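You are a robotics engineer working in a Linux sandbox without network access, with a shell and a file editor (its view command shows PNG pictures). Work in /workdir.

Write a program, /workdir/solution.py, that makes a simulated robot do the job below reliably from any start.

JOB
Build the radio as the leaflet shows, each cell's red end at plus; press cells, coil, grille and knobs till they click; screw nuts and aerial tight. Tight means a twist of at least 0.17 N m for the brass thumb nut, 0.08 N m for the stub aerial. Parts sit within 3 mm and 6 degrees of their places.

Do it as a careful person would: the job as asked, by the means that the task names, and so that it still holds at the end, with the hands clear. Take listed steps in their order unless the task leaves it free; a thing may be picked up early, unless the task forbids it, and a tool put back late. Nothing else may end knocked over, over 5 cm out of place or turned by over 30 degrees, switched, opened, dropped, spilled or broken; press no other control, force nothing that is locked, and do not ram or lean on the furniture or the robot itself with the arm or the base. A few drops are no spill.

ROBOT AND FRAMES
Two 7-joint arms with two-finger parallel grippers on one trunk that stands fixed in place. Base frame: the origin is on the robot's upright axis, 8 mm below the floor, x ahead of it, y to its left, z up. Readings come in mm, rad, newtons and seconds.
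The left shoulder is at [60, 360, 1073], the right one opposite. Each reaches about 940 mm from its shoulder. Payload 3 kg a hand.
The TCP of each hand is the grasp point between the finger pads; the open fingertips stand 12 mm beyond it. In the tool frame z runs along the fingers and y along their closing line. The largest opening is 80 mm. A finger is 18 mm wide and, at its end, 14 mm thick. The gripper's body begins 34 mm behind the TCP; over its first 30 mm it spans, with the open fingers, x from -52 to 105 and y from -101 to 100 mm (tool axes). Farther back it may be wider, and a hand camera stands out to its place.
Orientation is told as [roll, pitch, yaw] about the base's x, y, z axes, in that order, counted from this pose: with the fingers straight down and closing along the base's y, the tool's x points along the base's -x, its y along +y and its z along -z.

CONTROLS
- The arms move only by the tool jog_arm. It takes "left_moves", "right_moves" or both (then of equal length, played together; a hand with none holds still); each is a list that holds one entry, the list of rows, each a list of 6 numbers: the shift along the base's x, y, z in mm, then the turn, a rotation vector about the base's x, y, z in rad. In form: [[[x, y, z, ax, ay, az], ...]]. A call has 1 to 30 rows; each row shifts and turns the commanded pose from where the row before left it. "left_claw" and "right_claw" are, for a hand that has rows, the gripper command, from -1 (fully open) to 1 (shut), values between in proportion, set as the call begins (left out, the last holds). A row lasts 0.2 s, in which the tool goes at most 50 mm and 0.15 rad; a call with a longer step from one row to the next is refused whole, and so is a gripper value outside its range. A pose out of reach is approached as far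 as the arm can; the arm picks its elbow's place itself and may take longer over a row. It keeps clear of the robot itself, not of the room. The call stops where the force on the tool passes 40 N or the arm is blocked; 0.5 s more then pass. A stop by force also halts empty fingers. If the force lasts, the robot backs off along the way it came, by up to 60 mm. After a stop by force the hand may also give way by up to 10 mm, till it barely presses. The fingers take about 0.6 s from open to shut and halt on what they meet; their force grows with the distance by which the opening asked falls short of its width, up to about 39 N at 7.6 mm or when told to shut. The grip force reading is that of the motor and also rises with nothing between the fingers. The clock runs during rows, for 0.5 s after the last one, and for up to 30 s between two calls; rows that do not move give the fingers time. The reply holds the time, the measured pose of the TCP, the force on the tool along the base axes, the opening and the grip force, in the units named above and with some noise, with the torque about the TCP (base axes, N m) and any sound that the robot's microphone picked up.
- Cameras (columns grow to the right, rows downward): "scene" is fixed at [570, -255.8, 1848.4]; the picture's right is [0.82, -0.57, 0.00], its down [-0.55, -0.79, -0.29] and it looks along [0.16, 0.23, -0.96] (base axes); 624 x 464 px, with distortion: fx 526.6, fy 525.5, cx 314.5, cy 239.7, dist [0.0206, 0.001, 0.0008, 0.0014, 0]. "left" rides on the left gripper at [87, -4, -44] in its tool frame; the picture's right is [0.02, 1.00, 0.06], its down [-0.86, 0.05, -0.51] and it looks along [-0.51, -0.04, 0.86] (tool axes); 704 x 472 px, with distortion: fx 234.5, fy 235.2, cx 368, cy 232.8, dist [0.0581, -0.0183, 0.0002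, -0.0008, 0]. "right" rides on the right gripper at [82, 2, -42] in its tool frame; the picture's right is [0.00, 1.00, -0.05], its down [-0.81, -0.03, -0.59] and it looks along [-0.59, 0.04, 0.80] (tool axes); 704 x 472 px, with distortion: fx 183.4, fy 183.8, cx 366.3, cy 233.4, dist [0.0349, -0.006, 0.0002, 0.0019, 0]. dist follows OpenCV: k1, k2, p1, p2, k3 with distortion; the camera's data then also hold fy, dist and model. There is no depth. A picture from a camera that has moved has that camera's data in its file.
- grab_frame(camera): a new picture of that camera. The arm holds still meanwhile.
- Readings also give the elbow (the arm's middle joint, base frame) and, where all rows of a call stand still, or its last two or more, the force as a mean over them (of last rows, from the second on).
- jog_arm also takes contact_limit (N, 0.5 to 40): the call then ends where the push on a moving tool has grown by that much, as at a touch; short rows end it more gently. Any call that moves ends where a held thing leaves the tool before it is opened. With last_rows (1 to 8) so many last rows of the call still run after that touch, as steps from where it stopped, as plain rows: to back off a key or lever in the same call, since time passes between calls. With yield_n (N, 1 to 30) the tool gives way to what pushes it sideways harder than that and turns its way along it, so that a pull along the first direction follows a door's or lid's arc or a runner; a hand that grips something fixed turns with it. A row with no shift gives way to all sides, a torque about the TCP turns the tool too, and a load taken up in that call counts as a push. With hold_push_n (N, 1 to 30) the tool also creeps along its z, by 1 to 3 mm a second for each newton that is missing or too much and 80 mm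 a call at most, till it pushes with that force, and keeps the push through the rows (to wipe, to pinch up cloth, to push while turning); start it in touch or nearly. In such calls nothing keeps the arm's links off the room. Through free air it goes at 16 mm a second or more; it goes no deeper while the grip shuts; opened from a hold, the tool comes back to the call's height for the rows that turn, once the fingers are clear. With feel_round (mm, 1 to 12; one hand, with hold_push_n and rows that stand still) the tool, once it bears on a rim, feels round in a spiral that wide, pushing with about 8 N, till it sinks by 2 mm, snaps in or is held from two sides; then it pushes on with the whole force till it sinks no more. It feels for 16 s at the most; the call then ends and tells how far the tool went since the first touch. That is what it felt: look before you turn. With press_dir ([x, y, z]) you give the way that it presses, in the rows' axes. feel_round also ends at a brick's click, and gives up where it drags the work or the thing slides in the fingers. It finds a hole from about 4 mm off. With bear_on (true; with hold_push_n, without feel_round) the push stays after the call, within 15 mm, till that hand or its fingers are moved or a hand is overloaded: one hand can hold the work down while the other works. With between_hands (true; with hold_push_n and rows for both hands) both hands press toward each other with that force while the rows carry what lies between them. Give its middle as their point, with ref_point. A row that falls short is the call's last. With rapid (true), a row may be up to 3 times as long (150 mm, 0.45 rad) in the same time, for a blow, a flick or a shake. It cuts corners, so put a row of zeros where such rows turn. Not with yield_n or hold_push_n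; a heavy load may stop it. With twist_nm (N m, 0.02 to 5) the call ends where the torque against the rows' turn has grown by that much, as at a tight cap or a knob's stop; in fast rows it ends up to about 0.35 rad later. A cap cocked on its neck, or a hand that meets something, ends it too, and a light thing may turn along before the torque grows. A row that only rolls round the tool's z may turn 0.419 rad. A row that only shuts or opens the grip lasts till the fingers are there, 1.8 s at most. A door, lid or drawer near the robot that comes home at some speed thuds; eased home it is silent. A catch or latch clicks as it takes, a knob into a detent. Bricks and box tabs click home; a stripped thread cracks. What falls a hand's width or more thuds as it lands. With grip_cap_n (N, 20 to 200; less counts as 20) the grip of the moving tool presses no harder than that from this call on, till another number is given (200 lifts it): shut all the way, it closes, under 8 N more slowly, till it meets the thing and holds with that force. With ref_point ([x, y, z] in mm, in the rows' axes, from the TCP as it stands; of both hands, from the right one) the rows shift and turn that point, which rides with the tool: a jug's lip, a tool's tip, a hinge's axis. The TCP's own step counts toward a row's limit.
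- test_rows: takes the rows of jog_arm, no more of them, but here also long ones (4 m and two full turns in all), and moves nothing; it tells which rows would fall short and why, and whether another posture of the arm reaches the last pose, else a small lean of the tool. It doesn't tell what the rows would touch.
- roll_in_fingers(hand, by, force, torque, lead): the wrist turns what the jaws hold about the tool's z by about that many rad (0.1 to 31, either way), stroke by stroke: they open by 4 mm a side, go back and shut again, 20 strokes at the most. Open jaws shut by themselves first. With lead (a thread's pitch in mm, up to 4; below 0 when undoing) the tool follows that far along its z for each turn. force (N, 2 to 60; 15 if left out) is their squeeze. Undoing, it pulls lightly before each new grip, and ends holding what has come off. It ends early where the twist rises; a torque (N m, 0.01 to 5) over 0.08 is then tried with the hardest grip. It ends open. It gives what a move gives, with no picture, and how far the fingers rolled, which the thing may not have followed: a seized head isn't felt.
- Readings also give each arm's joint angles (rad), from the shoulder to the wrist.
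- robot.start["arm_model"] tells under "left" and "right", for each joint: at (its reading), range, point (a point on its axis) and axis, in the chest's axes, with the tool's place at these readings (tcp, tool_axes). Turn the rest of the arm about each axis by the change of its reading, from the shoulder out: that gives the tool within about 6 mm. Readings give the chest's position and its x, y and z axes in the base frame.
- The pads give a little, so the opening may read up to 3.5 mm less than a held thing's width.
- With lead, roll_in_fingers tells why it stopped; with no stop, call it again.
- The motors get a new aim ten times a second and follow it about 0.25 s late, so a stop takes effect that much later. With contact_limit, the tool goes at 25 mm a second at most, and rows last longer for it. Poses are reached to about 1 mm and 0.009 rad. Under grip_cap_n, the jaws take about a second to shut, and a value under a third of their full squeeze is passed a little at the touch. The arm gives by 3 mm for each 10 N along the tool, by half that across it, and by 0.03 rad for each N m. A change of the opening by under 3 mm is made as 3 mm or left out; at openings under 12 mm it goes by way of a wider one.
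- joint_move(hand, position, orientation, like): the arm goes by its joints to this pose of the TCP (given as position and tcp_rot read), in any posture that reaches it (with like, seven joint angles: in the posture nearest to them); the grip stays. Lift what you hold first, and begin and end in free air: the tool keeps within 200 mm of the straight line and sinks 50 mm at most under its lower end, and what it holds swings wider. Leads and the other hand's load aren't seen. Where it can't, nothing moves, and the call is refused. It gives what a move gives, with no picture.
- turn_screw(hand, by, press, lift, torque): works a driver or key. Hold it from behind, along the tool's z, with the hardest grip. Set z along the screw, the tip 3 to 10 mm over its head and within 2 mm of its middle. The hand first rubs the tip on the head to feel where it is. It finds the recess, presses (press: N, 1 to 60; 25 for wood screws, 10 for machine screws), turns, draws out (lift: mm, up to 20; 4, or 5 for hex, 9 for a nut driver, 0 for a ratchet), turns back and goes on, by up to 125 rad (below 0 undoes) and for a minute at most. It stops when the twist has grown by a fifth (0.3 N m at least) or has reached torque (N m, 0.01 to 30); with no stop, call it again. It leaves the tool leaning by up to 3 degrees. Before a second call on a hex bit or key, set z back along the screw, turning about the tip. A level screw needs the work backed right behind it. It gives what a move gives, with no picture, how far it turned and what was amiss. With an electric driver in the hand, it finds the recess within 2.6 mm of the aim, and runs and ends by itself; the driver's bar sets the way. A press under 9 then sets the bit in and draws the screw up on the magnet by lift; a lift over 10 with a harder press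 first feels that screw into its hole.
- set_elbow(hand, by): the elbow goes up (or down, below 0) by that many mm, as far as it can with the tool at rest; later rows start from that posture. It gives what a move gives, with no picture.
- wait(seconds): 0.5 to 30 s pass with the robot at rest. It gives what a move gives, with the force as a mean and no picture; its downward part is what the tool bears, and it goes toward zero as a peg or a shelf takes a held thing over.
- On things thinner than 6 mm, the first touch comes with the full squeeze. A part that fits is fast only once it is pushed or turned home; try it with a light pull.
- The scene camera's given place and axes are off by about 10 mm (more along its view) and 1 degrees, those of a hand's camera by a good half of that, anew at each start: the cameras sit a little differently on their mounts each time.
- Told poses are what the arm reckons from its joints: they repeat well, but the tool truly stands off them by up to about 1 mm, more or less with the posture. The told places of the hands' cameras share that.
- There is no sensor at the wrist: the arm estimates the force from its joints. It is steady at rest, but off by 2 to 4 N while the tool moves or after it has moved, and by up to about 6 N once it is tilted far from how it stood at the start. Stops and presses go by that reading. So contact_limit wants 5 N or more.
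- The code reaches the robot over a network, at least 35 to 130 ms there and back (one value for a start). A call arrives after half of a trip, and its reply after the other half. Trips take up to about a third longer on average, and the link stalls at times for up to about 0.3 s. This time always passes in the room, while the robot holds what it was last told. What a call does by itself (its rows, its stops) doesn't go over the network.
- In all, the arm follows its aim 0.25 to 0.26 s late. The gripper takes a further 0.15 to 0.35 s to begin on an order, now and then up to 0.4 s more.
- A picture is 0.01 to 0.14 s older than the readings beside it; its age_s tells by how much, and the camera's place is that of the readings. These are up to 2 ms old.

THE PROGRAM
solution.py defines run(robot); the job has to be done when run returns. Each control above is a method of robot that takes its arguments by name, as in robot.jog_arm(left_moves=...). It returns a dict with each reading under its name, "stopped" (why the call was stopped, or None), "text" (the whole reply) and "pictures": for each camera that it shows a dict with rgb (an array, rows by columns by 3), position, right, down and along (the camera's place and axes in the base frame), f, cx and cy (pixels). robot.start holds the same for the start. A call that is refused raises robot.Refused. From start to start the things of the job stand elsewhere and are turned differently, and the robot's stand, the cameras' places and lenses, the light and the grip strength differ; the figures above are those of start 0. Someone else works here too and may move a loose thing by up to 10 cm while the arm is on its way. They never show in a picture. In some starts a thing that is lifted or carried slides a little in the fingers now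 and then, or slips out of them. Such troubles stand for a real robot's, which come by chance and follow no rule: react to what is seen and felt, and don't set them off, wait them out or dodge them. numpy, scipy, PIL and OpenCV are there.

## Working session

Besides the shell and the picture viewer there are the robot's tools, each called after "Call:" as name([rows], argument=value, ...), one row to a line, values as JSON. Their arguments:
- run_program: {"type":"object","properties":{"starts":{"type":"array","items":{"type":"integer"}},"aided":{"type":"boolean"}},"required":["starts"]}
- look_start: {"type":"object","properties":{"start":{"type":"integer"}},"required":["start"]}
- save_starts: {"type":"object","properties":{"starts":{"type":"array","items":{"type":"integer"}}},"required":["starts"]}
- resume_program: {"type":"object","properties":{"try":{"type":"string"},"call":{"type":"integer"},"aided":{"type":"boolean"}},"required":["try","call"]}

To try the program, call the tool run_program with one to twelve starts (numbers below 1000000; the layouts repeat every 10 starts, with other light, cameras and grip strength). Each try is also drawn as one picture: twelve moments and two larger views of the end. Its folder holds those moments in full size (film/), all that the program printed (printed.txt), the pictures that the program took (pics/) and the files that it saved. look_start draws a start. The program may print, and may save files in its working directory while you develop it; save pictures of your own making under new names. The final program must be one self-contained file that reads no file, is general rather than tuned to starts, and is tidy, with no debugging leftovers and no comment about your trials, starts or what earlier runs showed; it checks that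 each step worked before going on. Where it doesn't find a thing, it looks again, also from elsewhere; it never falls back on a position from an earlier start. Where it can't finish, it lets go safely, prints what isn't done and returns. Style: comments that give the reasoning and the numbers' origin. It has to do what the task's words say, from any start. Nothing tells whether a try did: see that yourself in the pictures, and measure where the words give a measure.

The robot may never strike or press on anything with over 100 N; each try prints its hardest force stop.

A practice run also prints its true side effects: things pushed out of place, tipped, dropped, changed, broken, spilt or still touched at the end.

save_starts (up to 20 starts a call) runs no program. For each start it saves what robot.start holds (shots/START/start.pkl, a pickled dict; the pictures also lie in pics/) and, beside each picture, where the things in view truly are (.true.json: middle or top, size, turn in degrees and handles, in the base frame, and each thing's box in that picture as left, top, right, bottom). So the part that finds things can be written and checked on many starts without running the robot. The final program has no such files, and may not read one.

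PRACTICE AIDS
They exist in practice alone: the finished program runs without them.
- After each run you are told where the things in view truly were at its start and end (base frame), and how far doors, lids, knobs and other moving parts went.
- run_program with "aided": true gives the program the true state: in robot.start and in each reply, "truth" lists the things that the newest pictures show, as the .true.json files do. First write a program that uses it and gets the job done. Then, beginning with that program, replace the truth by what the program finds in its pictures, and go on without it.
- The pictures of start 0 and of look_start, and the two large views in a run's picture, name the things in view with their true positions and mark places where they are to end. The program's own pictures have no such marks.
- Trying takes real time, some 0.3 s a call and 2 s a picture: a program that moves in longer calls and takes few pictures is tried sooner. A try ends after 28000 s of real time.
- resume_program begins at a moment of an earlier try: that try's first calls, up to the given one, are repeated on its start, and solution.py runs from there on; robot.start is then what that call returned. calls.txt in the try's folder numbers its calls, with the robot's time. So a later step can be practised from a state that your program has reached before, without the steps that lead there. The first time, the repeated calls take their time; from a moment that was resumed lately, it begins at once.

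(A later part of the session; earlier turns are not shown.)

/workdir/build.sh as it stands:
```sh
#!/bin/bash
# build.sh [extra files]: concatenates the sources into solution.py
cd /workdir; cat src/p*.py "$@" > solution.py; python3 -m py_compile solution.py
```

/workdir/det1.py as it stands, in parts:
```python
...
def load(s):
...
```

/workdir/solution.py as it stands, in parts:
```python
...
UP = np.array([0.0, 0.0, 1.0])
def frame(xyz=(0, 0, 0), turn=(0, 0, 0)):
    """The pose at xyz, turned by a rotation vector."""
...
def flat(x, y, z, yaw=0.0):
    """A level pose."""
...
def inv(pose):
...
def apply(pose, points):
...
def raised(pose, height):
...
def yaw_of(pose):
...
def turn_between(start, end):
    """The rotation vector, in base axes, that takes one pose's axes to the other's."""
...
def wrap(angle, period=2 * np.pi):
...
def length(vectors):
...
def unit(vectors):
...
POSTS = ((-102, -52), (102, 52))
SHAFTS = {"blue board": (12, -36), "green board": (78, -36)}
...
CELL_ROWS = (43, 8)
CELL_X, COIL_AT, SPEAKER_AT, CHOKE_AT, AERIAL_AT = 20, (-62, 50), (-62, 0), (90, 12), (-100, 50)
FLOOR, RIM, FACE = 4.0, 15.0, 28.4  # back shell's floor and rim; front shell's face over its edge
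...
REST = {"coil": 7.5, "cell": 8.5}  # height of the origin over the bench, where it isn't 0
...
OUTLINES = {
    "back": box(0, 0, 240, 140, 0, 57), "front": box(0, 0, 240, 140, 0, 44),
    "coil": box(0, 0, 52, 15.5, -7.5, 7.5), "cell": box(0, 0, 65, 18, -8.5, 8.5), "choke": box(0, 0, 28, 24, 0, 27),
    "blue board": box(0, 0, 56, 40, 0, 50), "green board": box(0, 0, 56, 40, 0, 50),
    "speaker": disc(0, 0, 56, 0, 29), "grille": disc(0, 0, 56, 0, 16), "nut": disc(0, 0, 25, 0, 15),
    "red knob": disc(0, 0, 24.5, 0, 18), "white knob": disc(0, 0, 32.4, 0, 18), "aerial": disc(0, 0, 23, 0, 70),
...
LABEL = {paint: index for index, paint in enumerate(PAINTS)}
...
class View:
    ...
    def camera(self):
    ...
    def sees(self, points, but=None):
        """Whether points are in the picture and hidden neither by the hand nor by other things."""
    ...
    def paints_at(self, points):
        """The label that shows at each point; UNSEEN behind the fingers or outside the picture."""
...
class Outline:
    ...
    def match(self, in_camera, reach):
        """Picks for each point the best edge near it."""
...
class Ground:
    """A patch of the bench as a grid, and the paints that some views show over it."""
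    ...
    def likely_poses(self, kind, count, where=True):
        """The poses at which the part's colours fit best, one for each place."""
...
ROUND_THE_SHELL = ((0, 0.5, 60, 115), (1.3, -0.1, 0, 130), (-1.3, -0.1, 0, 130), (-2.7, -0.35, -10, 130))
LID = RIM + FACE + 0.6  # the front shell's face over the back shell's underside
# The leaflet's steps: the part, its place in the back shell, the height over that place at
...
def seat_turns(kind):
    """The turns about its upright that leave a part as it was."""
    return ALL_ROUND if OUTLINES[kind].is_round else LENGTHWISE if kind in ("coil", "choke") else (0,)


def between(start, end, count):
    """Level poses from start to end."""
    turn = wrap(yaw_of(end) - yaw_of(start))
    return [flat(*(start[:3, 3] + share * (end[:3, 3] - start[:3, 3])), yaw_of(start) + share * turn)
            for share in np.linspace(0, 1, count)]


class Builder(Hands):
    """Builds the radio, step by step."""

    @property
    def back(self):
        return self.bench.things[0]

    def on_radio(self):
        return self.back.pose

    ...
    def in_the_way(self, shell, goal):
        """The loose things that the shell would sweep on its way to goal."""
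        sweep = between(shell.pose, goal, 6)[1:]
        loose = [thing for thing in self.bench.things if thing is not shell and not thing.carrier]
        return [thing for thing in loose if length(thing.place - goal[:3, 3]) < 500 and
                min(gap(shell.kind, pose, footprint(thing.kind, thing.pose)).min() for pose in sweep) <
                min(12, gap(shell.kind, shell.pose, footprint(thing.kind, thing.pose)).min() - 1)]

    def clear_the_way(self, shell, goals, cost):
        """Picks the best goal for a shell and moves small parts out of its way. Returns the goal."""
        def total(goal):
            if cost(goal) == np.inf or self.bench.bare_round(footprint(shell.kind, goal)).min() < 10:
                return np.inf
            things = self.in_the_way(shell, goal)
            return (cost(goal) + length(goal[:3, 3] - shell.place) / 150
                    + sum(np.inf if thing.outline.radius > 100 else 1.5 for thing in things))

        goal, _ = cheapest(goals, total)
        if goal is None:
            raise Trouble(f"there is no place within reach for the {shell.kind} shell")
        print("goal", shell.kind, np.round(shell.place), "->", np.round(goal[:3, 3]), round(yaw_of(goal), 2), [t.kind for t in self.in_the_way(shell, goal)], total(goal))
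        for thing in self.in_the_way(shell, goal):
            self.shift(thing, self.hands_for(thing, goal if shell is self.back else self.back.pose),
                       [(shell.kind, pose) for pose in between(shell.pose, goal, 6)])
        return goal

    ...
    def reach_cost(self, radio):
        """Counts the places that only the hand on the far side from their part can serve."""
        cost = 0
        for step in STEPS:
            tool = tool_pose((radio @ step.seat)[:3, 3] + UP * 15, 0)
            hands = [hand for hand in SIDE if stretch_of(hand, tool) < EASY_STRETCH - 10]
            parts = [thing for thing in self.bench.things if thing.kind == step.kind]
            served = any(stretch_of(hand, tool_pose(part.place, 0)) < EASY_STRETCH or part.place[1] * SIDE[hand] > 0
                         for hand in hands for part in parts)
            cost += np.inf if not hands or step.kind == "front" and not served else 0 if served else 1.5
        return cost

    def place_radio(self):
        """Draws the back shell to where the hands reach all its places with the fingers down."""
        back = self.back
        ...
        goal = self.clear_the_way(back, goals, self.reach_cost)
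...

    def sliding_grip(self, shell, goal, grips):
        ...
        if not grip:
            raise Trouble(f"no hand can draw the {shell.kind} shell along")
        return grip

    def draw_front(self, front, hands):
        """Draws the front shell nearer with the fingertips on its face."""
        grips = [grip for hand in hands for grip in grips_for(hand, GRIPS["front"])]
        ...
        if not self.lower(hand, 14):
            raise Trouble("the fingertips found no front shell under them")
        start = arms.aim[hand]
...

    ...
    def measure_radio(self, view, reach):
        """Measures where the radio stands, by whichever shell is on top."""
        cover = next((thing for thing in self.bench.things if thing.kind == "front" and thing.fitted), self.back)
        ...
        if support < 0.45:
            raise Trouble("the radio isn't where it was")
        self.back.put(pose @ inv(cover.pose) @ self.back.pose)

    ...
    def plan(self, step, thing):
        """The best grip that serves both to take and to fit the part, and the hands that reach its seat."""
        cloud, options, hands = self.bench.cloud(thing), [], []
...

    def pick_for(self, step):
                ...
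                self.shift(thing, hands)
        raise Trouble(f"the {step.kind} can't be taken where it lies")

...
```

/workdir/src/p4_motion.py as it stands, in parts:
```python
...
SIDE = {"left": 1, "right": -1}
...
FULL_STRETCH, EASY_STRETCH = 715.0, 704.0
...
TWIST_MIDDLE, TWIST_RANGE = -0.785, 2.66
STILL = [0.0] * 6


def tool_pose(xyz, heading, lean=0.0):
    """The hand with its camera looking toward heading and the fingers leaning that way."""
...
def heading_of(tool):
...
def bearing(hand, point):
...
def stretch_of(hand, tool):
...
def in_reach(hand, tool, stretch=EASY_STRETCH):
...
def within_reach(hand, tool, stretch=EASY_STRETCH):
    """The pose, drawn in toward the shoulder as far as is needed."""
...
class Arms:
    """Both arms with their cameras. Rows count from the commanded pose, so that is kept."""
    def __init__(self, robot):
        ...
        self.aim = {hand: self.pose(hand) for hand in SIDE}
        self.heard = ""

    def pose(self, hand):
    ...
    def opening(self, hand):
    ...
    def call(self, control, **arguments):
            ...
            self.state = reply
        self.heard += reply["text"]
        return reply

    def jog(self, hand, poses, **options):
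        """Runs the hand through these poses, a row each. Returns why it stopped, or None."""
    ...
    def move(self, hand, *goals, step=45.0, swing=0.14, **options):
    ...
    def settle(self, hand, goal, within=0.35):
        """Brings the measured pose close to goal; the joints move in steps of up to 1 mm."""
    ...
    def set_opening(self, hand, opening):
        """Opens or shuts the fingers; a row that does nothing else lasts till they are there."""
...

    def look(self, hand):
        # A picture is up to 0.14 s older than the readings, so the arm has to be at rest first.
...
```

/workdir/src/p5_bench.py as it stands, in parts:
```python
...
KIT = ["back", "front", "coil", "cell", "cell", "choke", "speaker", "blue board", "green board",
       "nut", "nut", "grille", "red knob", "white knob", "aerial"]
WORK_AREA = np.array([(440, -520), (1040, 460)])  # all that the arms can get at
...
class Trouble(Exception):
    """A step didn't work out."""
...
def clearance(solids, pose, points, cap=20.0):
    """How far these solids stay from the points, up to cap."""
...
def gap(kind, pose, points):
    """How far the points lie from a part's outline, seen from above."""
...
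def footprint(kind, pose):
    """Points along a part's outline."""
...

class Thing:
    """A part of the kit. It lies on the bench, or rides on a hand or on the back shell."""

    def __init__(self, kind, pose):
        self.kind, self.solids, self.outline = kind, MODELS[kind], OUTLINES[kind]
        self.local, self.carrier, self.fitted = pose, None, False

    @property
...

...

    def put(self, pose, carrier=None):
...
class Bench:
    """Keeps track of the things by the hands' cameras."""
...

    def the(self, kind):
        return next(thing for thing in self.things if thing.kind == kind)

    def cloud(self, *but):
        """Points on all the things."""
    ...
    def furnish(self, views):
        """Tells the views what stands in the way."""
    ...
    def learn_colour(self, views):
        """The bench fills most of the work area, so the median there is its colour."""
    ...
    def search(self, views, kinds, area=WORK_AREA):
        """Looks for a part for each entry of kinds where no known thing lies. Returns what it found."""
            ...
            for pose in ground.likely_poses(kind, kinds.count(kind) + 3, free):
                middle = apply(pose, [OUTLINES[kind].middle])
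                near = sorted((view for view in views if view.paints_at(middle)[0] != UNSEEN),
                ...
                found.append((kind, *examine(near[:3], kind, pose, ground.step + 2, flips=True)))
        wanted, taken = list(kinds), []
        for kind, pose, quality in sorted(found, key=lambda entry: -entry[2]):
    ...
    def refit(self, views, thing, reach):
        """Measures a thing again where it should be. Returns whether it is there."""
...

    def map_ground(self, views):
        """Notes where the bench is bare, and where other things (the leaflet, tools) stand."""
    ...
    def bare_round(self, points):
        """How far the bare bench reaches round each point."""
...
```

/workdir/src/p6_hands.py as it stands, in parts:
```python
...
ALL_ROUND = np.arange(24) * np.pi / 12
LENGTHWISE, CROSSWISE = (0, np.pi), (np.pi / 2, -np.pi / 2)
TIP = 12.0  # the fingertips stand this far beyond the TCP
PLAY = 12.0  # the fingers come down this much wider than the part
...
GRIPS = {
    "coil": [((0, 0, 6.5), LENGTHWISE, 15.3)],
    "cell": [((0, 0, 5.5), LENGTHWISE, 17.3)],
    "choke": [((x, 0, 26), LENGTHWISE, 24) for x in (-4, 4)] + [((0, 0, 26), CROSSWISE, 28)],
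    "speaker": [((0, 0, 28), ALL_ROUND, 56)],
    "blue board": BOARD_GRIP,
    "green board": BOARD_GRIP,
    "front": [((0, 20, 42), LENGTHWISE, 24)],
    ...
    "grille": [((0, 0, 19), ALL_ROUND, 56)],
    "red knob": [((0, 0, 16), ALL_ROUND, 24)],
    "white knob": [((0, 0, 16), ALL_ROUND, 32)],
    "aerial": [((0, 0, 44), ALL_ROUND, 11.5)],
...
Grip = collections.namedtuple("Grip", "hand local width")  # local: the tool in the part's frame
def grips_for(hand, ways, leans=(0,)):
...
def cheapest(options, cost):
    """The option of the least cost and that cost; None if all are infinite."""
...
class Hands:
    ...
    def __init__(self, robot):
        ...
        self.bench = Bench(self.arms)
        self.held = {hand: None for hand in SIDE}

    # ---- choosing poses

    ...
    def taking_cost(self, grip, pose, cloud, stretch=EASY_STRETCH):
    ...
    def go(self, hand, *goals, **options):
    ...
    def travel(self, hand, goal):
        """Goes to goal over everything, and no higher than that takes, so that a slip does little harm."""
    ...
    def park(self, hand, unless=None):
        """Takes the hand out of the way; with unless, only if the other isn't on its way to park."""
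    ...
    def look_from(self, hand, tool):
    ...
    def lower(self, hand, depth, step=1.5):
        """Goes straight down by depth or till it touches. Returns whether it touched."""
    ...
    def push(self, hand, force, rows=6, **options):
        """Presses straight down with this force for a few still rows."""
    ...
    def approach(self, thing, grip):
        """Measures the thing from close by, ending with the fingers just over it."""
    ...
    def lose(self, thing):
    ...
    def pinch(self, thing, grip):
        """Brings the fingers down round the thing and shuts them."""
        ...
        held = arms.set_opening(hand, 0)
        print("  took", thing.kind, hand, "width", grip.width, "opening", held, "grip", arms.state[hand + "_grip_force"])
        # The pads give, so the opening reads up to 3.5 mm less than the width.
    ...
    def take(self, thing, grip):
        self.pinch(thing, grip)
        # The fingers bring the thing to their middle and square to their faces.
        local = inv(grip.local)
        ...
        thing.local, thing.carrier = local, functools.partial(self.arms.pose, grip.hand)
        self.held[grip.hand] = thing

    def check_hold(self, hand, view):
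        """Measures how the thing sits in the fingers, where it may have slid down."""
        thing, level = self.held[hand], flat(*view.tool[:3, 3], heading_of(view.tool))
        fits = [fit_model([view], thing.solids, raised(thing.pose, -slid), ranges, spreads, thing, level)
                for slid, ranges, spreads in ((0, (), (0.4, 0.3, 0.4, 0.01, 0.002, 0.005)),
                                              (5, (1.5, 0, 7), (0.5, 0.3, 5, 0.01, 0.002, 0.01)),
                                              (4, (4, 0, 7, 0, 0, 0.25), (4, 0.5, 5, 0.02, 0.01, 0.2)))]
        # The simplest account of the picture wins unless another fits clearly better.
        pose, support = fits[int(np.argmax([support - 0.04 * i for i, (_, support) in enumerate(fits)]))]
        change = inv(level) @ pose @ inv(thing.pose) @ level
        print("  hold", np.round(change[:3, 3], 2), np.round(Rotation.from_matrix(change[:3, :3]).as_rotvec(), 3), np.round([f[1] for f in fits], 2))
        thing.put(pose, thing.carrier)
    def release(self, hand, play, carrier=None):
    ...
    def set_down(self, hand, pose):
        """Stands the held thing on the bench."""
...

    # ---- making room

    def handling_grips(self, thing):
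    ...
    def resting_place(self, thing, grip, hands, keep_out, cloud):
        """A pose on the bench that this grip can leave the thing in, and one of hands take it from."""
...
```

View /workdir/v/a.png

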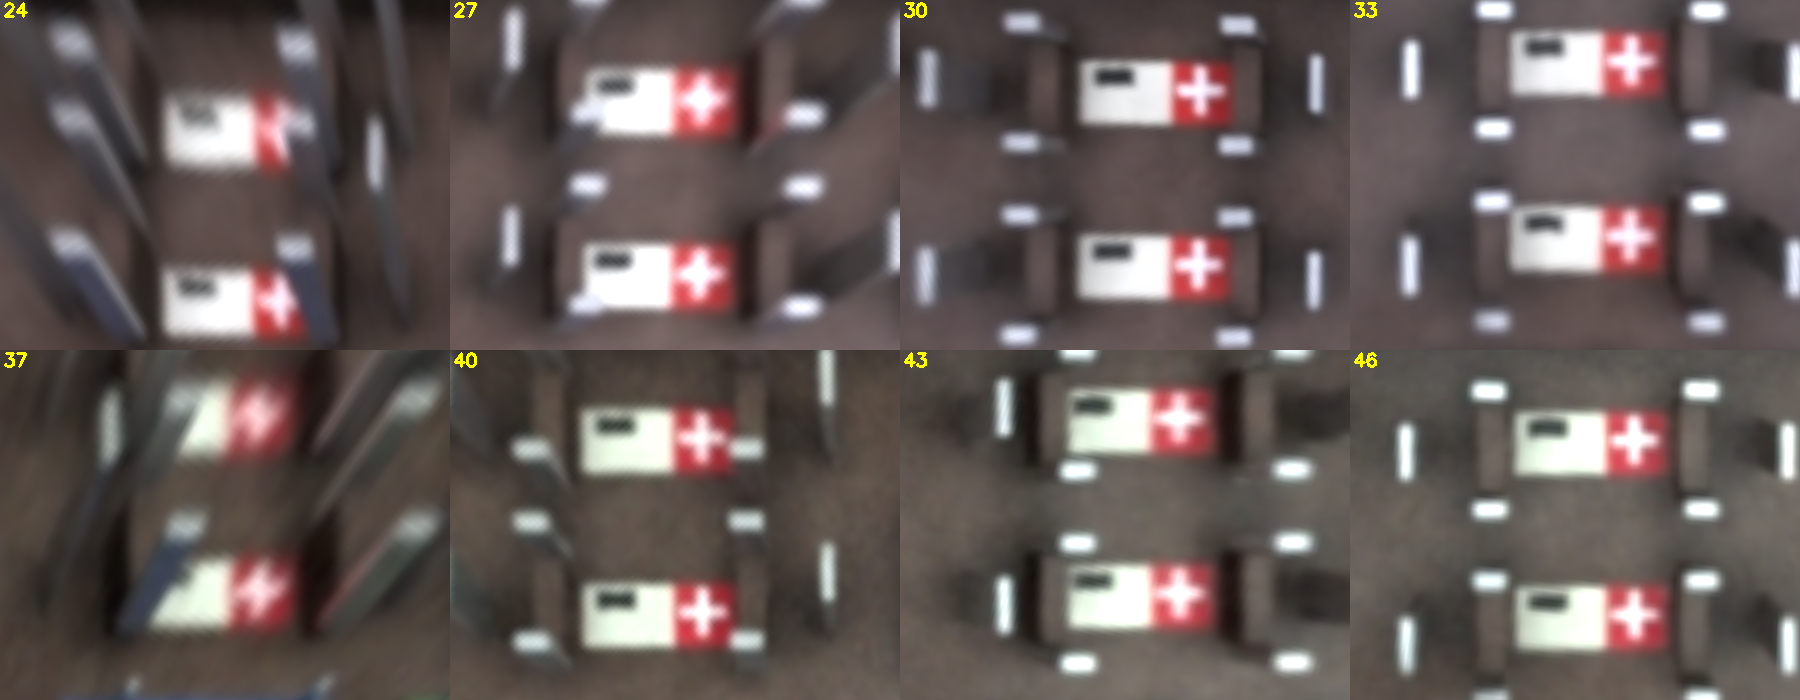

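```bash
cd /workdir && cp -r src src_ctx3 && python3 - <<'E'
import re
def sub(p,a,b,cnt=1):
    s=open(p).read(); assert a in s,(p,a); open(p,'w').write(s.replace(a,b,cnt))
def between(p,a,b,new):
    s=open(p).read(); i=s.index(a); j=s.index(b,i) if b else len(s); open(p,'w').write(s[:i]+new+s[j:])
# dev prints out of the sources
for p in ('src/p5_bench.py','src/p6_hands.py','src/p7_job.py'):
    s=open(p).read(); s=re.sub(r'\n +print\(.*\)(?=\n)','',s); open(p,'w').write(s)

p='src/p4_motion.py'
sub(p,'''        self.heard = ""
''','''        self.snaps = 0  # how often a part has been heard to snap home
''')
sub(p,'''        self.heard += reply["text"]
''','''        self.snaps += len(re.findall("heard:.*(snap|click)", reply["text"]))
''')
sub(p,'''STILL = [0.0] * 6
''','')

p='src/p5_bench.py'
sub(p,'''        self.local, self.carrier, self.fitted = pose, None, False
''','''        self.local, self.carrier, self.fitted = pose, None, False
''')
between(p,'    def the(self, kind):','    def cloud','')
sub(p,'''    def map_ground(self, views):''','''    def review(self, views):
        """Strikes off the loose things that the views don't show in their places, and finds what is missing."""
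        for thing in [thing for thing in self.things if not thing.carrier and thing.kind != "back"]:
            near = nearest_views(self.furnish(views), thing.kind, thing.pose, thing)
            if near and not self.refit(near, thing, 4):
                self.things.remove(thing)
        # The front shell comes first, since it hides much and small parts could be taken for its holes.
        for kinds in (KIT[1:2], KIT[2:]):
            wanted = [kind for kind in self.missing() if kind in kinds]
            if wanted:
                self.things += self.search(self.furnish(views), wanted)
        self.map_ground(views)

    def missing(self):
        return list((collections.Counter(KIT) - collections.Counter(thing.kind for thing in self.things)).elements())

    def map_ground(self, views):''')
between(p,'                middle = apply(pose, [OUTLINES[kind].middle])','        wanted, taken =','''                found.append((kind, *examine(nearest_views(views, kind, pose), kind, pose, ground.step + 2, flips=True)))
''')
sub(p,'''class Thing:''','''def nearest_views(views, kind, pose, key=None):
    """The three nearest of the views in which nothing hides the middle of the part's top."""
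    top = apply(pose, [OUTLINES[kind].middle + UP * OUTLINES[kind].height / 2])
    return sorted((view for view in views if view.sees(top, key)[0]),
                  key=lambda view: length(view.camera[:3, 3] - top[0]))[:3]


class Thing:''')

p='src/p6_hands.py'
sub(p,'''        self.held = {hand: None for hand in SIDE}
''','''        self.held = {hand: None for hand in SIDE}
        self.held_opening = {}
''')
sub(p,'''        self.held[grip.hand] = thing

''','''        self.held[grip.hand], self.held_opening[grip.hand] = thing, self.arms.opening(grip.hand)

    def has_slipped(self, hand):
        """Whether the fingers have shut further, as they do when the thing has left them."""
        return self.arms.opening(hand) < 0.6 * self.held_opening[hand]

''')
sub(p,'''        thing, level = self.held[hand], flat(*view.tool[:3, 3], heading_of(view.tool))
''','''        thing, level = self.held[hand], flat(*view.tool[:3, 3], heading_of(view.tool))
        if self.has_slipped(hand):
            raise Trouble(f"the {thing.kind} has slipped out of the fingers")
''')
sub(p,'''        pose, support = fits[int(np.argmax([support - 0.04 * i for i, (_, support) in enumerate(fits)]))]
        change = inv(level) @ pose @ inv(thing.pose) @ level
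''','''        pose, _ = fits[int(np.argmax([support - 0.04 * i for i, (_, support) in enumerate(fits)]))]
''')
E
cat > src/p7_job.py <<'E'


# ---------------------------------------------------------------- setting up the bench

OVERVIEW = ((570, 280, 1000), (770, 270, 980), (620, 40, 1000))  # for the left hand; the right mirrors it
# What one overview doesn't show is looked for from other places: (shift, heading).
OTHER_PLACES = (((0, 0, 0), 0.0), ((-30, -70, -50), 0.5), ((30, 60, -60), -0.5))
# Views of the back shell from all round: (turn from the arm's bearing, lean, mm back, mm up).
ROUND_THE_SHELL = ((0, 0.5, 60, 115), (1.3, -0.1, 0, 130), (-1.3, -0.1, 0, 130), (-2.7, -0.35, -10, 130))
LID = RIM + FACE + 0.6  # the front shell's face over the back shell's underside
# The leaflet's steps: the part and its seat in the back shell; the heights over that seat, felt
# by touch, at which it first meets its guides and at which it rests in them; what makes it fast.
Step = collections.namedtuple("Step", "kind seat entry rests finish")
STEPS = (
    [Step("coil", flat(*COIL_AT, 19.6), 10, 3, "press")]
    + [Step("cell", flat(CELL_X, y, 20.7), 13, 6.6, "press") for y in CELL_ROWS]
    + [Step("choke", flat(*CHOKE_AT, 4.3), 7, 0, None), Step("speaker", flat(*SPEAKER_AT, 12), 5, 0, None)]
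    + [Step(kind, flat(*SHAFTS[kind], 7.5), 8, 0, None) for kind in ("green board", "blue board")]
    + [Step("front", flat(0, 0, RIM + 0.6), 42, 0, None)]
    + [Step("nut", flat(*post, LID + 0.3), 13, 7, "screw") for post in POSTS]
    + [Step("grille", flat(*SPEAKER_AT, LID - 2.5), 4, 1.2, "press")]
    + [Step(knob, flat(*SHAFTS[board], LID + 1.5), 13, 1.2, "press")
       for knob, board in (("red knob", "blue board"), ("white knob", "green board"))]
    + [Step("aerial", flat(*AERIAL_AT, LID + 2), 8, 3, "screw")]
)
# The fingers pinch the back shell's wall here to draw it along, clear of all that stands inside.
WALL_GRIPS = [((-50, -68.2, 19), LENGTHWISE, 3.6), ((-20, 68.2, 19), LENGTHWISE, 3.6),
              ((-118.2, 0, 19), CROSSWISE, 3.6)]


def between(start, end, count):
    """Level poses from start to end."""
    turn = wrap(yaw_of(end) - yaw_of(start))
    return [flat(*(start[:3, 3] + share * (end[:3, 3] - start[:3, 3])), yaw_of(start) + share * turn)
            for share in np.linspace(0, 1, count)]


class Workshop(Hands):
    """Finds the kit and brings the two shells within reach."""

    def __init__(self, robot):
        super().__init__(robot)
        self.todo = list(STEPS)

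    @property
    def back(self):
        return self.bench.things[0]

    @property
    def cover(self):
        """The shell by which the radio shows."""
        return next((thing for thing in self.bench.things if thing.kind == "front" and thing.fitted), self.back)

    def on_radio(self):
        return self.back.pose

    # ---- getting to know the bench

    def overview(self, round_):
        shift, heading = OTHER_PLACES[round_ % len(OTHER_PLACES)]
        return {hand: [self.look_from(hand, tool_pose(np.add(place, shift) * (1, side, 1), heading * side))
                       for place in OVERVIEW] for hand, side in SIDE.items()}

    def survey(self, round_):
        """Finds the back shell, calibrates both cameras on it, and then finds the other parts."""
        bench, views = self.bench, self.overview(round_)
        for hand in SIDE:
            bench.learn_colour(views[hand])
        every = views["left"] + views["right"]
        shells = dict.fromkeys(SIDE, self.find_shell(every, "back", 0))
        for hand in ("right", "left"):
            shells[hand], close = self.learn_lens(hand, views[hand][-1], shells["right"])
        # The arms' readings differ by about 1 mm; the shell gives them a common frame.
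        middle = (shells["left"][:3, 3] + shells["right"][:3, 3]) / 2
        if length(shells["left"][:3, 3] - middle) > 3:
            raise Trouble("the two hands see the back shell in different places")
        shell = flat(*middle, yaw_of(shells["left"]))
        self.todo = [self.towards_plus(step, close, shells["left"]) for step in self.todo]
        for hand in SIDE:
            self.arms.rebase(hand, shells[hand][:3, 3] - middle, views[hand])
        bench.level, bench.things = middle[2], [Thing("back", shell)]
        bench.review(every)

    def find_shell(self, views, kind, height):
        """The pose of a shell that stands this high over the bench."""
        poses = Ground(views, *WORK_AREA, self.bench.level + height, 8).likely_poses(kind, 1)
        if not poses:
            raise Trouble(f"the {kind} shell isn't to be seen")
        return poses[0]

    def learn_lens(self, hand, overview, shell):
        """Calibrates a hand's camera on the back shell. Returns the shell's pose and the views."""
        views, lens = [overview], self.arms.lenses[hand]
        for turn, lean, back, up in ROUND_THE_SHELL:
            heading = bearing(hand, shell[:3, 3]) + SIDE[hand] * turn
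            place = apply(flat(*shell[:3, 3], heading), (-back, 0, up))
            views.append(self.look_from(hand, tool_pose(place, heading, lean)))
        for _ in range(3):
            mount, shell, support = calibrate(views, shell)
            lens.mount = lens.mount @ mount
        if support < 0.6:  # a true fit finds about 0.8 of the edges
            lens.mount = np.eye(4)
            raise Trouble(f"the {hand} camera's pictures of the back shell don't agree")
        return shell, views

    @staticmethod
    def towards_plus(step, views, shell):
        """Turns a cell's seat so that its red end lies at the label's plus, which stands on red."""
        if step.kind != "cell":
            return step
        field = np.array([(x, y, FLOOR - step.seat[2, 3]) for x in range(3, 15) for y in range(-6, 7)])
        seats = [step.seat @ flat(0, 0, 0, turn) for turn in LENGTHWISE]
        reds = [sum(np.sum(view.paints_at(apply(shell @ seat, field)) == LABEL["red"]) for view in views)
                for seat in seats]
        return step._replace(seat=seats[int(np.argmax(reds))])

    def take_stock(self, round_):
        """Looks over the whole bench again, after something wasn't as expected."""
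        views = sum(self.overview(round_).values(), [])
        try:
            self.measure_radio(views, 6)
        except Trouble:
            cover = self.cover
            pose = self.find_shell(views, cover.kind, cover.place[2] - self.bench.level)
            # Nobody turns it half round, so of its two ways the one nearer the last is taken.
            yaw = yaw_of(cover.pose) + wrap(yaw_of(pose) - yaw_of(cover.pose), np.pi)
            self.back.put(flat(*pose[:2, 3], self.back.place[2], yaw))
            self.measure_radio(views, 12)
        self.bench.review(views)

    def measure_radio(self, views, reach):
        """Measures where the radio stands, by whichever shell is on top."""
        cover = self.cover
        pose, support = fit_model(self.bench.furnish(views), cover.solids, cover.pose, (reach, reach, 0, reach / 150),
                                  (reach, reach, 0.5, reach / 150), cover)
        if support < 0.45:
            raise Trouble("the radio isn't where it was")
        self.back.put(pose @ inv(cover.pose) @ self.back.pose)

    # ---- bringing the shells within reach

    def in_the_way(self, shell, goal):
        """The loose things that the shell would sweep on its way to goal."""
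        sweep = between(shell.pose, goal, 6)[1:]
        loose = [thing for thing in self.bench.things if thing is not shell and not thing.carrier]
        return [thing for thing in loose if length(thing.place - goal[:3, 3]) < 500 and
                min(gap(shell.kind, pose, footprint(thing.kind, thing.pose)).min() for pose in sweep) <
                min(12, gap(shell.kind, shell.pose, footprint(thing.kind, thing.pose)).min() - 1)]

    def clear_the_way(self, shell, goals, cost):
        """Picks the best goal for a shell and moves small parts out of its way. Returns the goal."""
        def total(goal):
            if cost(goal) == np.inf or self.bench.bare_round(footprint(shell.kind, goal)).min() < 10:
                return np.inf
            things = self.in_the_way(shell, goal)
            return (cost(goal) + length(goal[:3, 3] - shell.place) / 150
                    + sum(np.inf if thing.outline.radius > 100 else 1.5 for thing in things))

        goal, _ = cheapest(goals, total)
        if goal is None:
            raise Trouble(f"there is no place within reach for the {shell.kind} shell")
        for thing in self.in_the_way(shell, goal):
            self.shift(thing, self.hands_for(thing, goal if shell is self.back else self.back.pose),
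                       [(shell.kind, pose) for pose in between(shell.pose, goal, 6)])
        return goal

    def hands_for(self, thing, radio):
        """The hands that reach a place of such a part, with the radio at this pose."""
        seats = [(radio @ step.seat)[:3, 3] + UP * 15 for step in self.todo if step.kind == thing.kind]
        return [hand for hand in SIDE if any(
            stretch_of(hand, tool_pose(seat, 0)) < EASY_STRETCH - 6 for seat in seats)] or list(SIDE)

    def reach_cost(self, radio):
        """Counts the places that only the hand on the far side from their part can serve."""
        cost = 0
        for step in self.todo:
            tool = tool_pose((radio @ step.seat)[:3, 3] + UP * 15, 0)
            hands = [hand for hand in SIDE if stretch_of(hand, tool) < EASY_STRETCH - 10]
            parts = [thing for thing in self.bench.things if thing.kind == step.kind and not thing.fitted]
            served = any(stretch_of(hand, tool_pose(part.place, 0)) < EASY_STRETCH or part.place[1] * SIDE[hand] > 0
                         for hand in hands for part in parts) or not parts
            cost += np.inf if not hands or step.kind == "front" and not served else 0 if served else 1.5
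        return cost

    def place_radio(self):
        """Draws the back shell to where the hands reach all its places with the fingers down."""
        back = self.back
        square = yaw_of(back.pose) - wrap(yaw_of(back.pose) - np.pi / 2, np.pi)
        goals = [back.pose] + [flat(x, y, back.place[2], yaw) for x in range(590, 730, 12)
                               for y in range(-90, 91, 15) for yaw in (yaw_of(back.pose), square)]
        goal = self.clear_the_way(back, goals, self.reach_cost)
        if goal is not goals[0]:
            grips = [grip for hand in SIDE for grip in grips_for(hand, WALL_GRIPS)]
            grip = self.sliding_grip(back, goal, grips, self.bench.cloud(back))
            self.pinch(back, grip)
            start, tool = back.pose, self.arms.aim[grip.hand]
            self.go(grip.hand, goal @ inv(start) @ tool, step=10, swing=0.05)
            back.put(goal)
            self.arms.set_opening(grip.hand, PLAY)
            self.go(grip.hand, raised(self.arms.aim[grip.hand], 60))
            self.measure_radio([self.bench.look(grip.hand)], 8)

    def sliding_grip(self, shell, goal, grips, cloud):
        """The grip that suits the whole way. At its start the hand has to keep clear of cloud."""
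        others = self.bench.cloud(shell)
        grip, _ = cheapest(grips, lambda grip: self.taking_cost(grip, shell.pose, cloud, FULL_STRETCH) + sum(
            self.taking_cost(grip, pose, others, FULL_STRETCH) for pose in between(shell.pose, goal, 4)[1:]))
        if not grip:
            raise Trouble(f"no hand can draw the {shell.kind} shell along")
        return grip

    def draw_front(self, front, hands):
        """Draws the front shell nearer with the fingertips on its face."""
        grips = [grip for hand in hands for grip in grips_for(hand, GRIPS["front"])]
        goals = [frame((x, y, 0)) @ front.pose for x in range(-220, 1, 15) for y in range(-90, 151, 20)]
        goal = self.clear_the_way(front, goals, lambda goal: 0 if any(
            in_reach(grip.hand, goal @ grip.local, EASY_STRETCH - 14) for grip in grips) else np.inf)
        # The fingertips bear 30 mm ahead of the middle, so that the shell trails straight.
        ahead = 30 * unit(inv(front.pose)[:3, :3] @ (goal[:3, 3] - front.place))
        ways = [((ahead[0], min(ahead[1], -15), FACE + TIP + 6), ALL_ROUND, 40)]
        grips = [grip for hand in SIDE for grip in grips_for(hand, ways, (0, 0.3, -0.3, -0.55))]
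        grip = self.sliding_grip(front, goal, grips, self.bench.cloud())
        hand, arms = grip.hand, self.arms
        self.approach(front, grip)
        self.go(hand, front.pose @ grip.local)
        if not self.lower(hand, 14):
            raise Trouble("the fingertips found no front shell under them")
        start = arms.aim[hand]
        self.go(hand, frame(goal[:3, 3] - front.place) @ start, step=8, hold_push_n=6, press_dir=[0, 0, -1])
        front.put(frame(np.r_[arms.pose(hand)[:2, 3] - start[:2, 3], 0]) @ front.pose)
        self.go(hand, raised(arms.aim[hand], 90))
        if not self.bench.refit([self.bench.look(hand)], front, 20):
            self.lose(front)
E
cat > src/p8_build.py <<'E'


# ---------------------------------------------------------------- building

# A part that doesn't go in is lifted and tried again a little aside, since rubbing it round
# would drag the light radio along. The tightest holes leave about 0.7 mm of play.
ASIDE = [np.zeros(3)] * 2 + [radius * np.array([np.cos(angle), np.sin(angle), 0])
                             for radius in (0.9, 1.8) for angle in np.arange(5) * 0.8 * np.pi + radius]
PITCH = 1.0  # of both threads
# What counts as tight (N m), and the twist asked for: nearly twice that, as the arm only estimates it.
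TWISTS = {"nut": (0.17, 0.3), "aerial": (0.08, 0.15)}
ATTEMPTS = 6


def seat_turns(kind):
    """The turns about its upright that leave a part as it was."""
    return ALL_ROUND if OUTLINES[kind].is_round else LENGTHWISE if kind in ("coil", "choke") else (0,)


class Builder(Workshop):
    """Builds the radio, step by step."""

    # ---- taking up a part

    def seating(self, step, grip, cloud):
        """The best of the part's equal poses in its seat for this grip, and its cost."""
        lift = 0 if step.finish == "screw" else step.rests
        return cheapest([step.seat @ flat(0, 0, 0, turn) for turn in seat_turns(step.kind)], lambda seat: self.cost(
            grip.hand, raised(self.back.pose @ seat @ grip.local, lift), grip.width + 2, cloud))

    def plan(self, step, thing):
        """The best grip that serves both to take and to fit the part, and the hands that reach its seat."""
        cloud, options, hands = self.bench.cloud(thing), [], []
        for hand in SIDE:
            grips = grips_for(hand, GRIPS[step.kind])
            # A round part can be seated with any heading, whichever it was taken with.
            seats = [self.seating(step, grip, cloud)[1] for grip in (grips[:1] if thing.outline.is_round else grips)]
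            hands += [hand] if min(seats) < np.inf else []
            options += zip(grips, itertools.cycle(seats))
        best, cost = cheapest(options, lambda option: option[1] + (
            option[1] < np.inf and self.taking_cost(option[0], thing.pose, cloud)))
        return best and best[0], cost, hands

    def choose(self, step):
        """A part for this step and a grip, after bringing the part to where it can be taken."""
        for _ in range(4):
            parts = [thing for thing in self.bench.things if thing.kind == step.kind and not thing.fitted]
            if not parts:
                raise Trouble(f"the {step.kind} isn't to be seen")
            thing, grip, _, hands = min(((thing, *self.plan(step, thing)) for thing in parts), key=lambda plan: plan[2])
            if grip:
                return thing, grip
            if not hands:
                self.place_radio()
            elif step.kind == "front":
                self.draw_front(thing, hands)
            else:
                self.shift(thing, hands)
        raise Trouble(f"the {step.kind} can't be taken where it lies")

    def look_at_radio(self, hand):
        heading = bearing(hand, self.back.place)
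        self.measure_radio([self.look_from(hand, tool_pose(self.back.place + UP * 150, heading))], 5)

    # ---- putting it in

    def height_over(self, thing, seat):
        return thing.place[2] - (self.back.pose @ seat)[2, 3]

    def insert(self, step, thing, hand, seat):
        """Lowers the held part until it rests in its guides."""
        arms = self.arms
        for aside in ASIDE:
            self.travel(hand, raised(self.back.pose @ seat @ inv(thing.local), step.entry + 14))
            view = self.bench.look(hand)
            self.check_hold(hand, view)
            if step.kind != "front":  # that hides the radio, which was measured just before
                self.measure_radio([view], 4)
            goal = frame(aside + UP * (step.entry + 2.5)) @ self.back.pose @ seat @ inv(thing.local)
            self.go(hand, goal, step=6)
            arms.settle(hand, goal)
            self.lower(hand, step.entry - step.rests + 4)
            self.push(hand, 6)
            if step.finish == "screw":
                # Turned back a little under a push, a thread's mouth settles onto the stud.
                turns = [arms.aim[hand] @ frame(turn=(0, 0, -angle)) for angle in (0.13, 0.26, 0.39, 0.26, 0.13, 0, 0, 0)]
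                arms.jog(hand, turns, hold_push_n=9, press_dir=[0, 0, -1])
            # Heights are known to about 1 mm, and a part that has missed its guides stands 4 mm higher.
            if self.height_over(thing, seat) < step.rests + 2.3 and not self.has_slipped(hand):
                return
            self.go(hand, raised(arms.aim[hand], step.entry + 6 - min(self.height_over(thing, seat), step.entry)), step=6)
        raise Trouble(f"the {step.kind} doesn't go into its place")

    def press(self, thing, hand, snaps):
        """Presses the part with the shut fingertips, ever harder, until it is heard to snap home."""
        arms, top = self.arms, thing.outline.middle[2] + thing.outline.height / 2
        above = tool_pose(thing.place + UP * (top + TIP + 6), heading_of(arms.aim[hand]))
        self.go(hand, raised(arms.aim[hand], above[2, 3] - arms.aim[hand][2, 3]), above, step=10)
        if arms.snaps == snaps:
            arms.set_opening(hand, 0)
            self.lower(hand, 20)
        # Push fits take 5 to about 25 N. The force reading may be 4 N off, so the last steps go on
        # past the control's 30 N by the arm's give, about 2.5 N each.
        for force in (12, 18, 24, 30, None, None):
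            if arms.snaps == snaps and force:
                self.push(hand, force, rows=8)
            elif arms.snaps == snaps:
                self.push(hand, 30, rows=3)
                arms.jog(hand, [raised(arms.aim[hand], -3)] * 3)
        if arms.snaps == snaps:
            raise Trouble(f"the {thing.kind} doesn't click")

    def screw(self, thing, hand, seat, grip):
        """Turns the part down its thread until it is tight."""
        arms, (tight, twist) = self.arms, TWISTS[thing.kind]
        heading, before = heading_of(arms.aim[hand]), self.height_over(thing, seat)
        self.held[hand] = None
        thing.put(thing.pose, self.on_radio)
        for _ in range(8):
            # The hand follows the pitch blindly, so it is given no more turns than leave the fingertips free.
            turns = np.clip(self.height_over(thing, seat) / PITCH + 1, 1.5, 3)
            stop = arms.roll(hand, by=float(2 * np.pi * turns), lead=PITCH, torque=twist)
            self.go(hand, tool_pose(arms.aim[hand][:3, 3], heading))
            view = self.bench.look(hand)
            self.measure_radio([view], 3)
            self.measure_seated(view, thing, seat, max(0, self.height_over(thing, seat) - turns * PITCH / 2))
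            height = self.height_over(thing, seat)
            reached = re.search(r"at about ([\d.]+) N m", stop)
            if height < 2 and ("torque asked" in stop or reached and float(reached[1]) > 1.4 * tight):
                return
            if height > 2 and height > before - 0.7:
                raise Trouble(f"the {thing.kind} doesn't run down its thread")
            before = height
            goal = tool_pose(thing.place + UP * grip.local[2, 3], heading)
            self.go(hand, goal)
            arms.settle(hand, goal)
        raise Trouble(f"the {thing.kind} doesn't get tight")

    def measure_seated(self, view, thing, seat, height):
        """Measures how high a part stands in its seat, where it was thought to stand this high."""
        tip = 1e-6 if thing.outline.is_round else 0.01
        pose, support = fit_model([view], thing.solids, raised(self.back.pose @ seat, height), (0, 0, 4),
                                  (0.5, 0.5, 4, tip), thing)
        if support < 0.35:
            raise Trouble(f"the {thing.kind} isn't in its place")
        thing.put(pose, self.on_radio)

    def fit(self, step):
        thing, grip = self.choose(step)
        hand, arms, snaps = grip.hand, self.arms, self.arms.snaps
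        if step.kind == "front":
            self.look_at_radio(hand)
        seat, _ = self.seating(step, grip, self.bench.cloud(thing))
        self.take(thing, grip)
        self.insert(step, thing, hand, seat)
        if step.finish == "screw":
            self.screw(thing, hand, seat, grip)
        else:
            self.release(hand, 4 if step.kind == "cell" else 6, self.on_radio)  # the cells lie close together
        if step.finish == "press":
            self.press(thing, hand, snaps)
        self.go(hand, within_reach(hand, raised(arms.aim[hand], 65), FULL_STRETCH))
        if not step.finish:
            self.measure_seated(self.bench.look(hand), thing, seat, 0)
            if self.height_over(thing, seat) > 2.5:
                raise Trouble(f"the {step.kind} stands too high")
        thing.local, thing.fitted = seat, True

    # ---- the whole job

    def let_go(self):
        """Puts down what the hands hold and lifts them clear."""
        for hand in SIDE:
            thing = self.held[hand]
            if thing and self.has_slipped(hand):
                self.held[hand] = None
                self.bench.things.remove(thing)
            elif thing:
                self.put_back(hand)
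            if self.arms.aim[hand][2, 3] < self.bench.level + 130:
                if self.arms.state[hand + "_grip_force"] > 10:
                    self.arms.set_opening(hand, self.arms.opening(hand) + 6)
                lift = self.bench.level + 130 - self.arms.aim[hand][2, 3]
                self.arms.move(hand, within_reach(hand, raised(self.arms.aim[hand], lift), FULL_STRETCH), step=20)
        # What lies on the radio without being fitted counts as loose again.
        for thing in self.bench.things:
            if not thing.fitted:
                thing.put(thing.pose)

    def attempt(self, action):
        """Tries an action several times, clearing up and looking again in between."""
        for round_ in range(ATTEMPTS):
            try:
                if round_:
                    self.let_go()
                if round_ and self.bench.things:
                    self.take_stock(round_ - 1)
                return action(round_)
            except (Trouble, self.arms.robot.Refused) as trouble:
                print(f"Trying again: {trouble}.")
        raise Trouble("no attempt worked")

    def build(self):
        self.attempt(self.survey)
        self.attempt(lambda _: self.place_radio())
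        while self.todo:
            self.attempt(lambda _: self.fit(self.todo[0]))
            self.todo.pop(0)


def run(robot):
    builder = Builder(robot)
    for part in (builder.build, builder.let_go, lambda: [builder.park(hand) for hand in SIDE]):
        try:
            part()
        except (Trouble, robot.Refused) as trouble:
            print(f"Given up: {trouble}.")
    print("Not fitted: " + ", ".join(step.kind for step in builder.todo) if builder.todo else "The radio is built.")
E
python3 - <<'E'
def sub(p,a,b,cnt=1):
    s=open(p).read(); assert a in s,(p,a); open(p,'w').write(s.replace(a,b,cnt))
p='/workdir/src/p4_motion.py'
sub(p,'''    def look(self, hand):''','''    def roll(self, hand, **options):
        """Turns what lies between the fingers stroke by stroke. Returns why that stopped, if it did."""
        stop = self.call("roll_in_fingers", hand=hand, **options)["stopped"]
        self.aim[hand] = self.pose(hand)
        return stop or ""

    def rebase(self, hand, bias, views):
        """Takes bias off all that this arm reads from now on, and off the views that it has taken."""
        self.lenses[hand].bias = self.lenses[hand].bias + bias
        self.aim[hand] = frame(-bias) @ self.aim[hand]
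        for view in views:
            view.tool = frame(-bias) @ view.tool

    def look(self, hand):''')
p='/workdir/src/p6_hands.py'
sub(p,'''    # ---- making room
''','''    def put_back(self, hand):
        """Stands the held thing where it was taken from or, if that is on the radio, on a free spot."""
        thing = self.held[hand]
        pose, cloud = self.taken_from[hand], self.bench.cloud(thing)
        if pose[2, 3] - REST.get(thing.kind, 0) > self.bench.level + 3 or clearance(thing.solids, pose, cloud) < 3:
            grip = Grip(hand, inv(thing.local), self.arms.opening(hand))
            pose = self.resting_place(thing, grip, [hand], [], cloud)
        if pose is None:
            raise Trouble(f"there is no room to put the {thing.kind} down")
        self.set_down(hand, pose)

    # ---- making room
''')
sub(p,'''        self.held_opening = {}
''','''        self.held_opening, self.taken_from = {}, {}
''')
sub(p,'''        # The fingers bring the thing to their middle''','''        self.taken_from[grip.hand] = thing.pose
        # The fingers bring the thing to their middle''')
E
cat > devrun.py <<'E'


# ---- dev only
import pickle, json, os, time, traceback
def extra(r): return ' | '.join(l for l in r['text'].split('\n') if l.strip() and not re.match(r'(left_|right_|chest|left j|right j|time)',l))
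def brief(r,h):
    return '%s %s rpy %s F %s op %s g %s %s'%(r['time'],r[h+'_position'],r[h+'_tcp_rot'],r[h+'_wrist_force'],r[h+'_opening'],r[h+'_grip_force'],extra(r)[:260])
_call=Arms.call; NCALL=[0]; LOG=open('log.txt','w')
def _logged(self,control,**a):
    r=_call(self,control,**a); NCALL[0]+=1
    h=a.get('hand') or a.get('camera') or ('left' if 'left_moves' in a else 'right')
    rows=a.get(h+'_moves'); o={k:(round(v,2) if isinstance(v,float) else v) for k,v in a.items() if not k.endswith('_moves') and k not in('press_dir','hand','camera')}
    LOG.write('%d %s %s %s %s -> %s\n'%(NCALL[0],control[:4],h,'%dr %s'%(len(rows[0]),np.round(np.sum(rows[0],0),2).tolist()) if rows else '',o or '',brief(r,h) if control!='grab_frame' and 'time' in r else '')); LOG.flush()
    return r
Arms.call=_logged
_print=print
def note(*a): _print('   # [%d]'%NCALL[0],*a,file=LOG); LOG.flush()
def print(*a,**k):
    _print('[%d]'%NCALL[0],*[str(x)[:170] for x in a],**k); note('!!',*a)
_look=Bench.look
def _look2(self,hand):
    v=_look(self,hand)
    pickle.dump(dict(tool=v.tool,opening=self.arms.opening(hand),hand=hand,mount=v.lens.mount,colour=v.lens.bench_colour,level=self.level,bias=v.lens.bias,things=[(t.kind,t.pose,t.fitted,isinstance(t.carrier,functools.partial)) for t in self.things]),open('view%04d.pkl'%NCALL[0],'wb'))
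    return v
Bench.look=_look2
def snap(B):
    b=B.bench
    pickle.dump(dict(n=NCALL[0],aim=B.arms.aim,lenses={h:(l.mount,l.bench_colour,l.bias) for h,l in B.arms.lenses.items()},level=b.level,clutter=b.clutter,bare=b.bare,things=[(t.kind,t.pose,t.fitted) for t in b.things],todo=[tuple(s) for s in B.todo]),open('snap%04d.pkl'%NCALL[0],'wb'))
def restore(B,d):
    b=B.bench; NCALL[0]=d['n']; B.arms.aim=d['aim']; b.level=d['level']; b.clutter=d['clutter']; b.bare=d['bare']
    b.ground=Ground([],*WORK_AREA,b.level,5); B.todo=list(STEPS[len(STEPS)-len(d['todo']):])
    for h,(m,c,z) in d['lenses'].items(): L=B.arms.lenses[h]; L.mount=m; L.bench_colour=c; L.bias=z
    for k,p,f in d['things']:
        t=Thing(k,p); b.things.append(t)
        if f: t.fitted=True; t.put(p,B.on_radio)
R=lambda x,n=1: np.round(x,n).tolist()
def _wrap(cls,name,before=None,after=None):
    f=getattr(cls,name)
    def g(self,*a,**k):
        m=before(self,*a,**k) if before else None
        r=f(self,*a,**k)
        if after: after(self,m,r,*a,**k)
        return r
    setattr(cls,name,g)
LAST={}
_fm=fit_model
def fit_model(*a,**k):
    r=_fm(*a,**k); LAST['s']=(LAST.get('s',[])+[round(r[1],2)])[-3:]; return r
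_ex=examine
def examine(*a,**k):
    r=_ex(*a,**k); LAST['q']=(R(r[0][:3,3]-a[2][:3,3]),round(r[1],2)); return r
_cal=calibrate
def calibrate(*a):
    r=_cal(*a); LAST['c']=round(r[2],2); return r
_wrap(Bench,'refit',None,lambda s,m,r,v,t,reach: note('refit',t.kind,*LAST['q']))
_wrap(Bench,'review',None,lambda s,m,r,v: note('REVIEW missing',s.missing(),[(t.kind,*R(t.place[:2],0)) for t in s.things if not t.fitted]))
_wrap(Builder,'learn_lens',None,lambda s,m,r,h,*a: note('calibrated',h,R(s.arms.lenses[h].mount[:3,3]),R(r[0][:3,3]),LAST['c']))
_wrap(Builder,'check_hold',lambda s,h,v:s.held[h].pose,lambda s,m,r,h,v: note('hold',R((inv(v.tool)@s.held[h].pose-inv(v.tool)@m)[:3,3]),R(turn_between(m,s.held[h].pose),3),LAST['s']))
_wrap(Builder,'measure_radio',lambda s,*a:s.back.pose,lambda s,m,r,*a: note('radio',R(s.back.place-m[:3,3]),LAST['s'][-1]))
_wrap(Builder,'measure_seated',None,lambda s,m,r,v,t,seat,h: note('seated',t.kind,R((inv(s.back.pose@seat)@t.pose)[:3,3]),LAST['s'][-1]))
_wrap(Builder,'take',lambda s,t,g: note('take',t.kind,g.hand,R(t.place,0)),lambda s,m,r,t,g: note('took',g.width,s.arms.opening(g.hand)))
_wrap(Builder,'shift',lambda s,t,*a: note('SHIFT',t.kind,R(t.place,0)),lambda s,m,r,t,*a: note('shifted to',R(t.place,0)))
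_wrap(Builder,'clear_the_way',None,lambda s,m,r,t,*a: note('GOAL',t.kind,R(t.place,0),'->',R(r[:3,3],0)))
_wrap(Builder,'fit',lambda s,st:(snap(s),note('STEP',st.kind,'cpu',round(time.process_time()))))
_wrap(Builder,'place_radio',lambda s:snap(s))
_wrap(Builder,'height_over',None,lambda s,m,r,t,seat: LAST.get('h')!=round(r,1) and (LAST.update(h=round(r,1)),note('height',t.kind,R((inv(s.back.pose@seat)@t.pose)[:3,3]))))
_wrap(Builder,'insert',lambda s,*a:LAST.update(n=NCALL[0]),lambda s,m,r,st,*a: note('INSERTED',st.kind,'calls',NCALL[0]-LAST['n']))
def resume(path):
    def build(self):
        restore(self,pickle.load(open(path,'rb')))
        if len(self.todo)==len(STEPS): self.attempt(lambda _: self.place_radio())
        while self.todo:
            self.attempt(lambda _: self.fit(self.todo[0])); self.todo.pop(0)
    Builder.build=build
E
sed -i 's/p\[1-7\]/p[1-9]/' eng.py; ./build.sh devrun.py && python3 -m pyflakes solution.py 2>/dev/null | head
```

```text
(no output)
```

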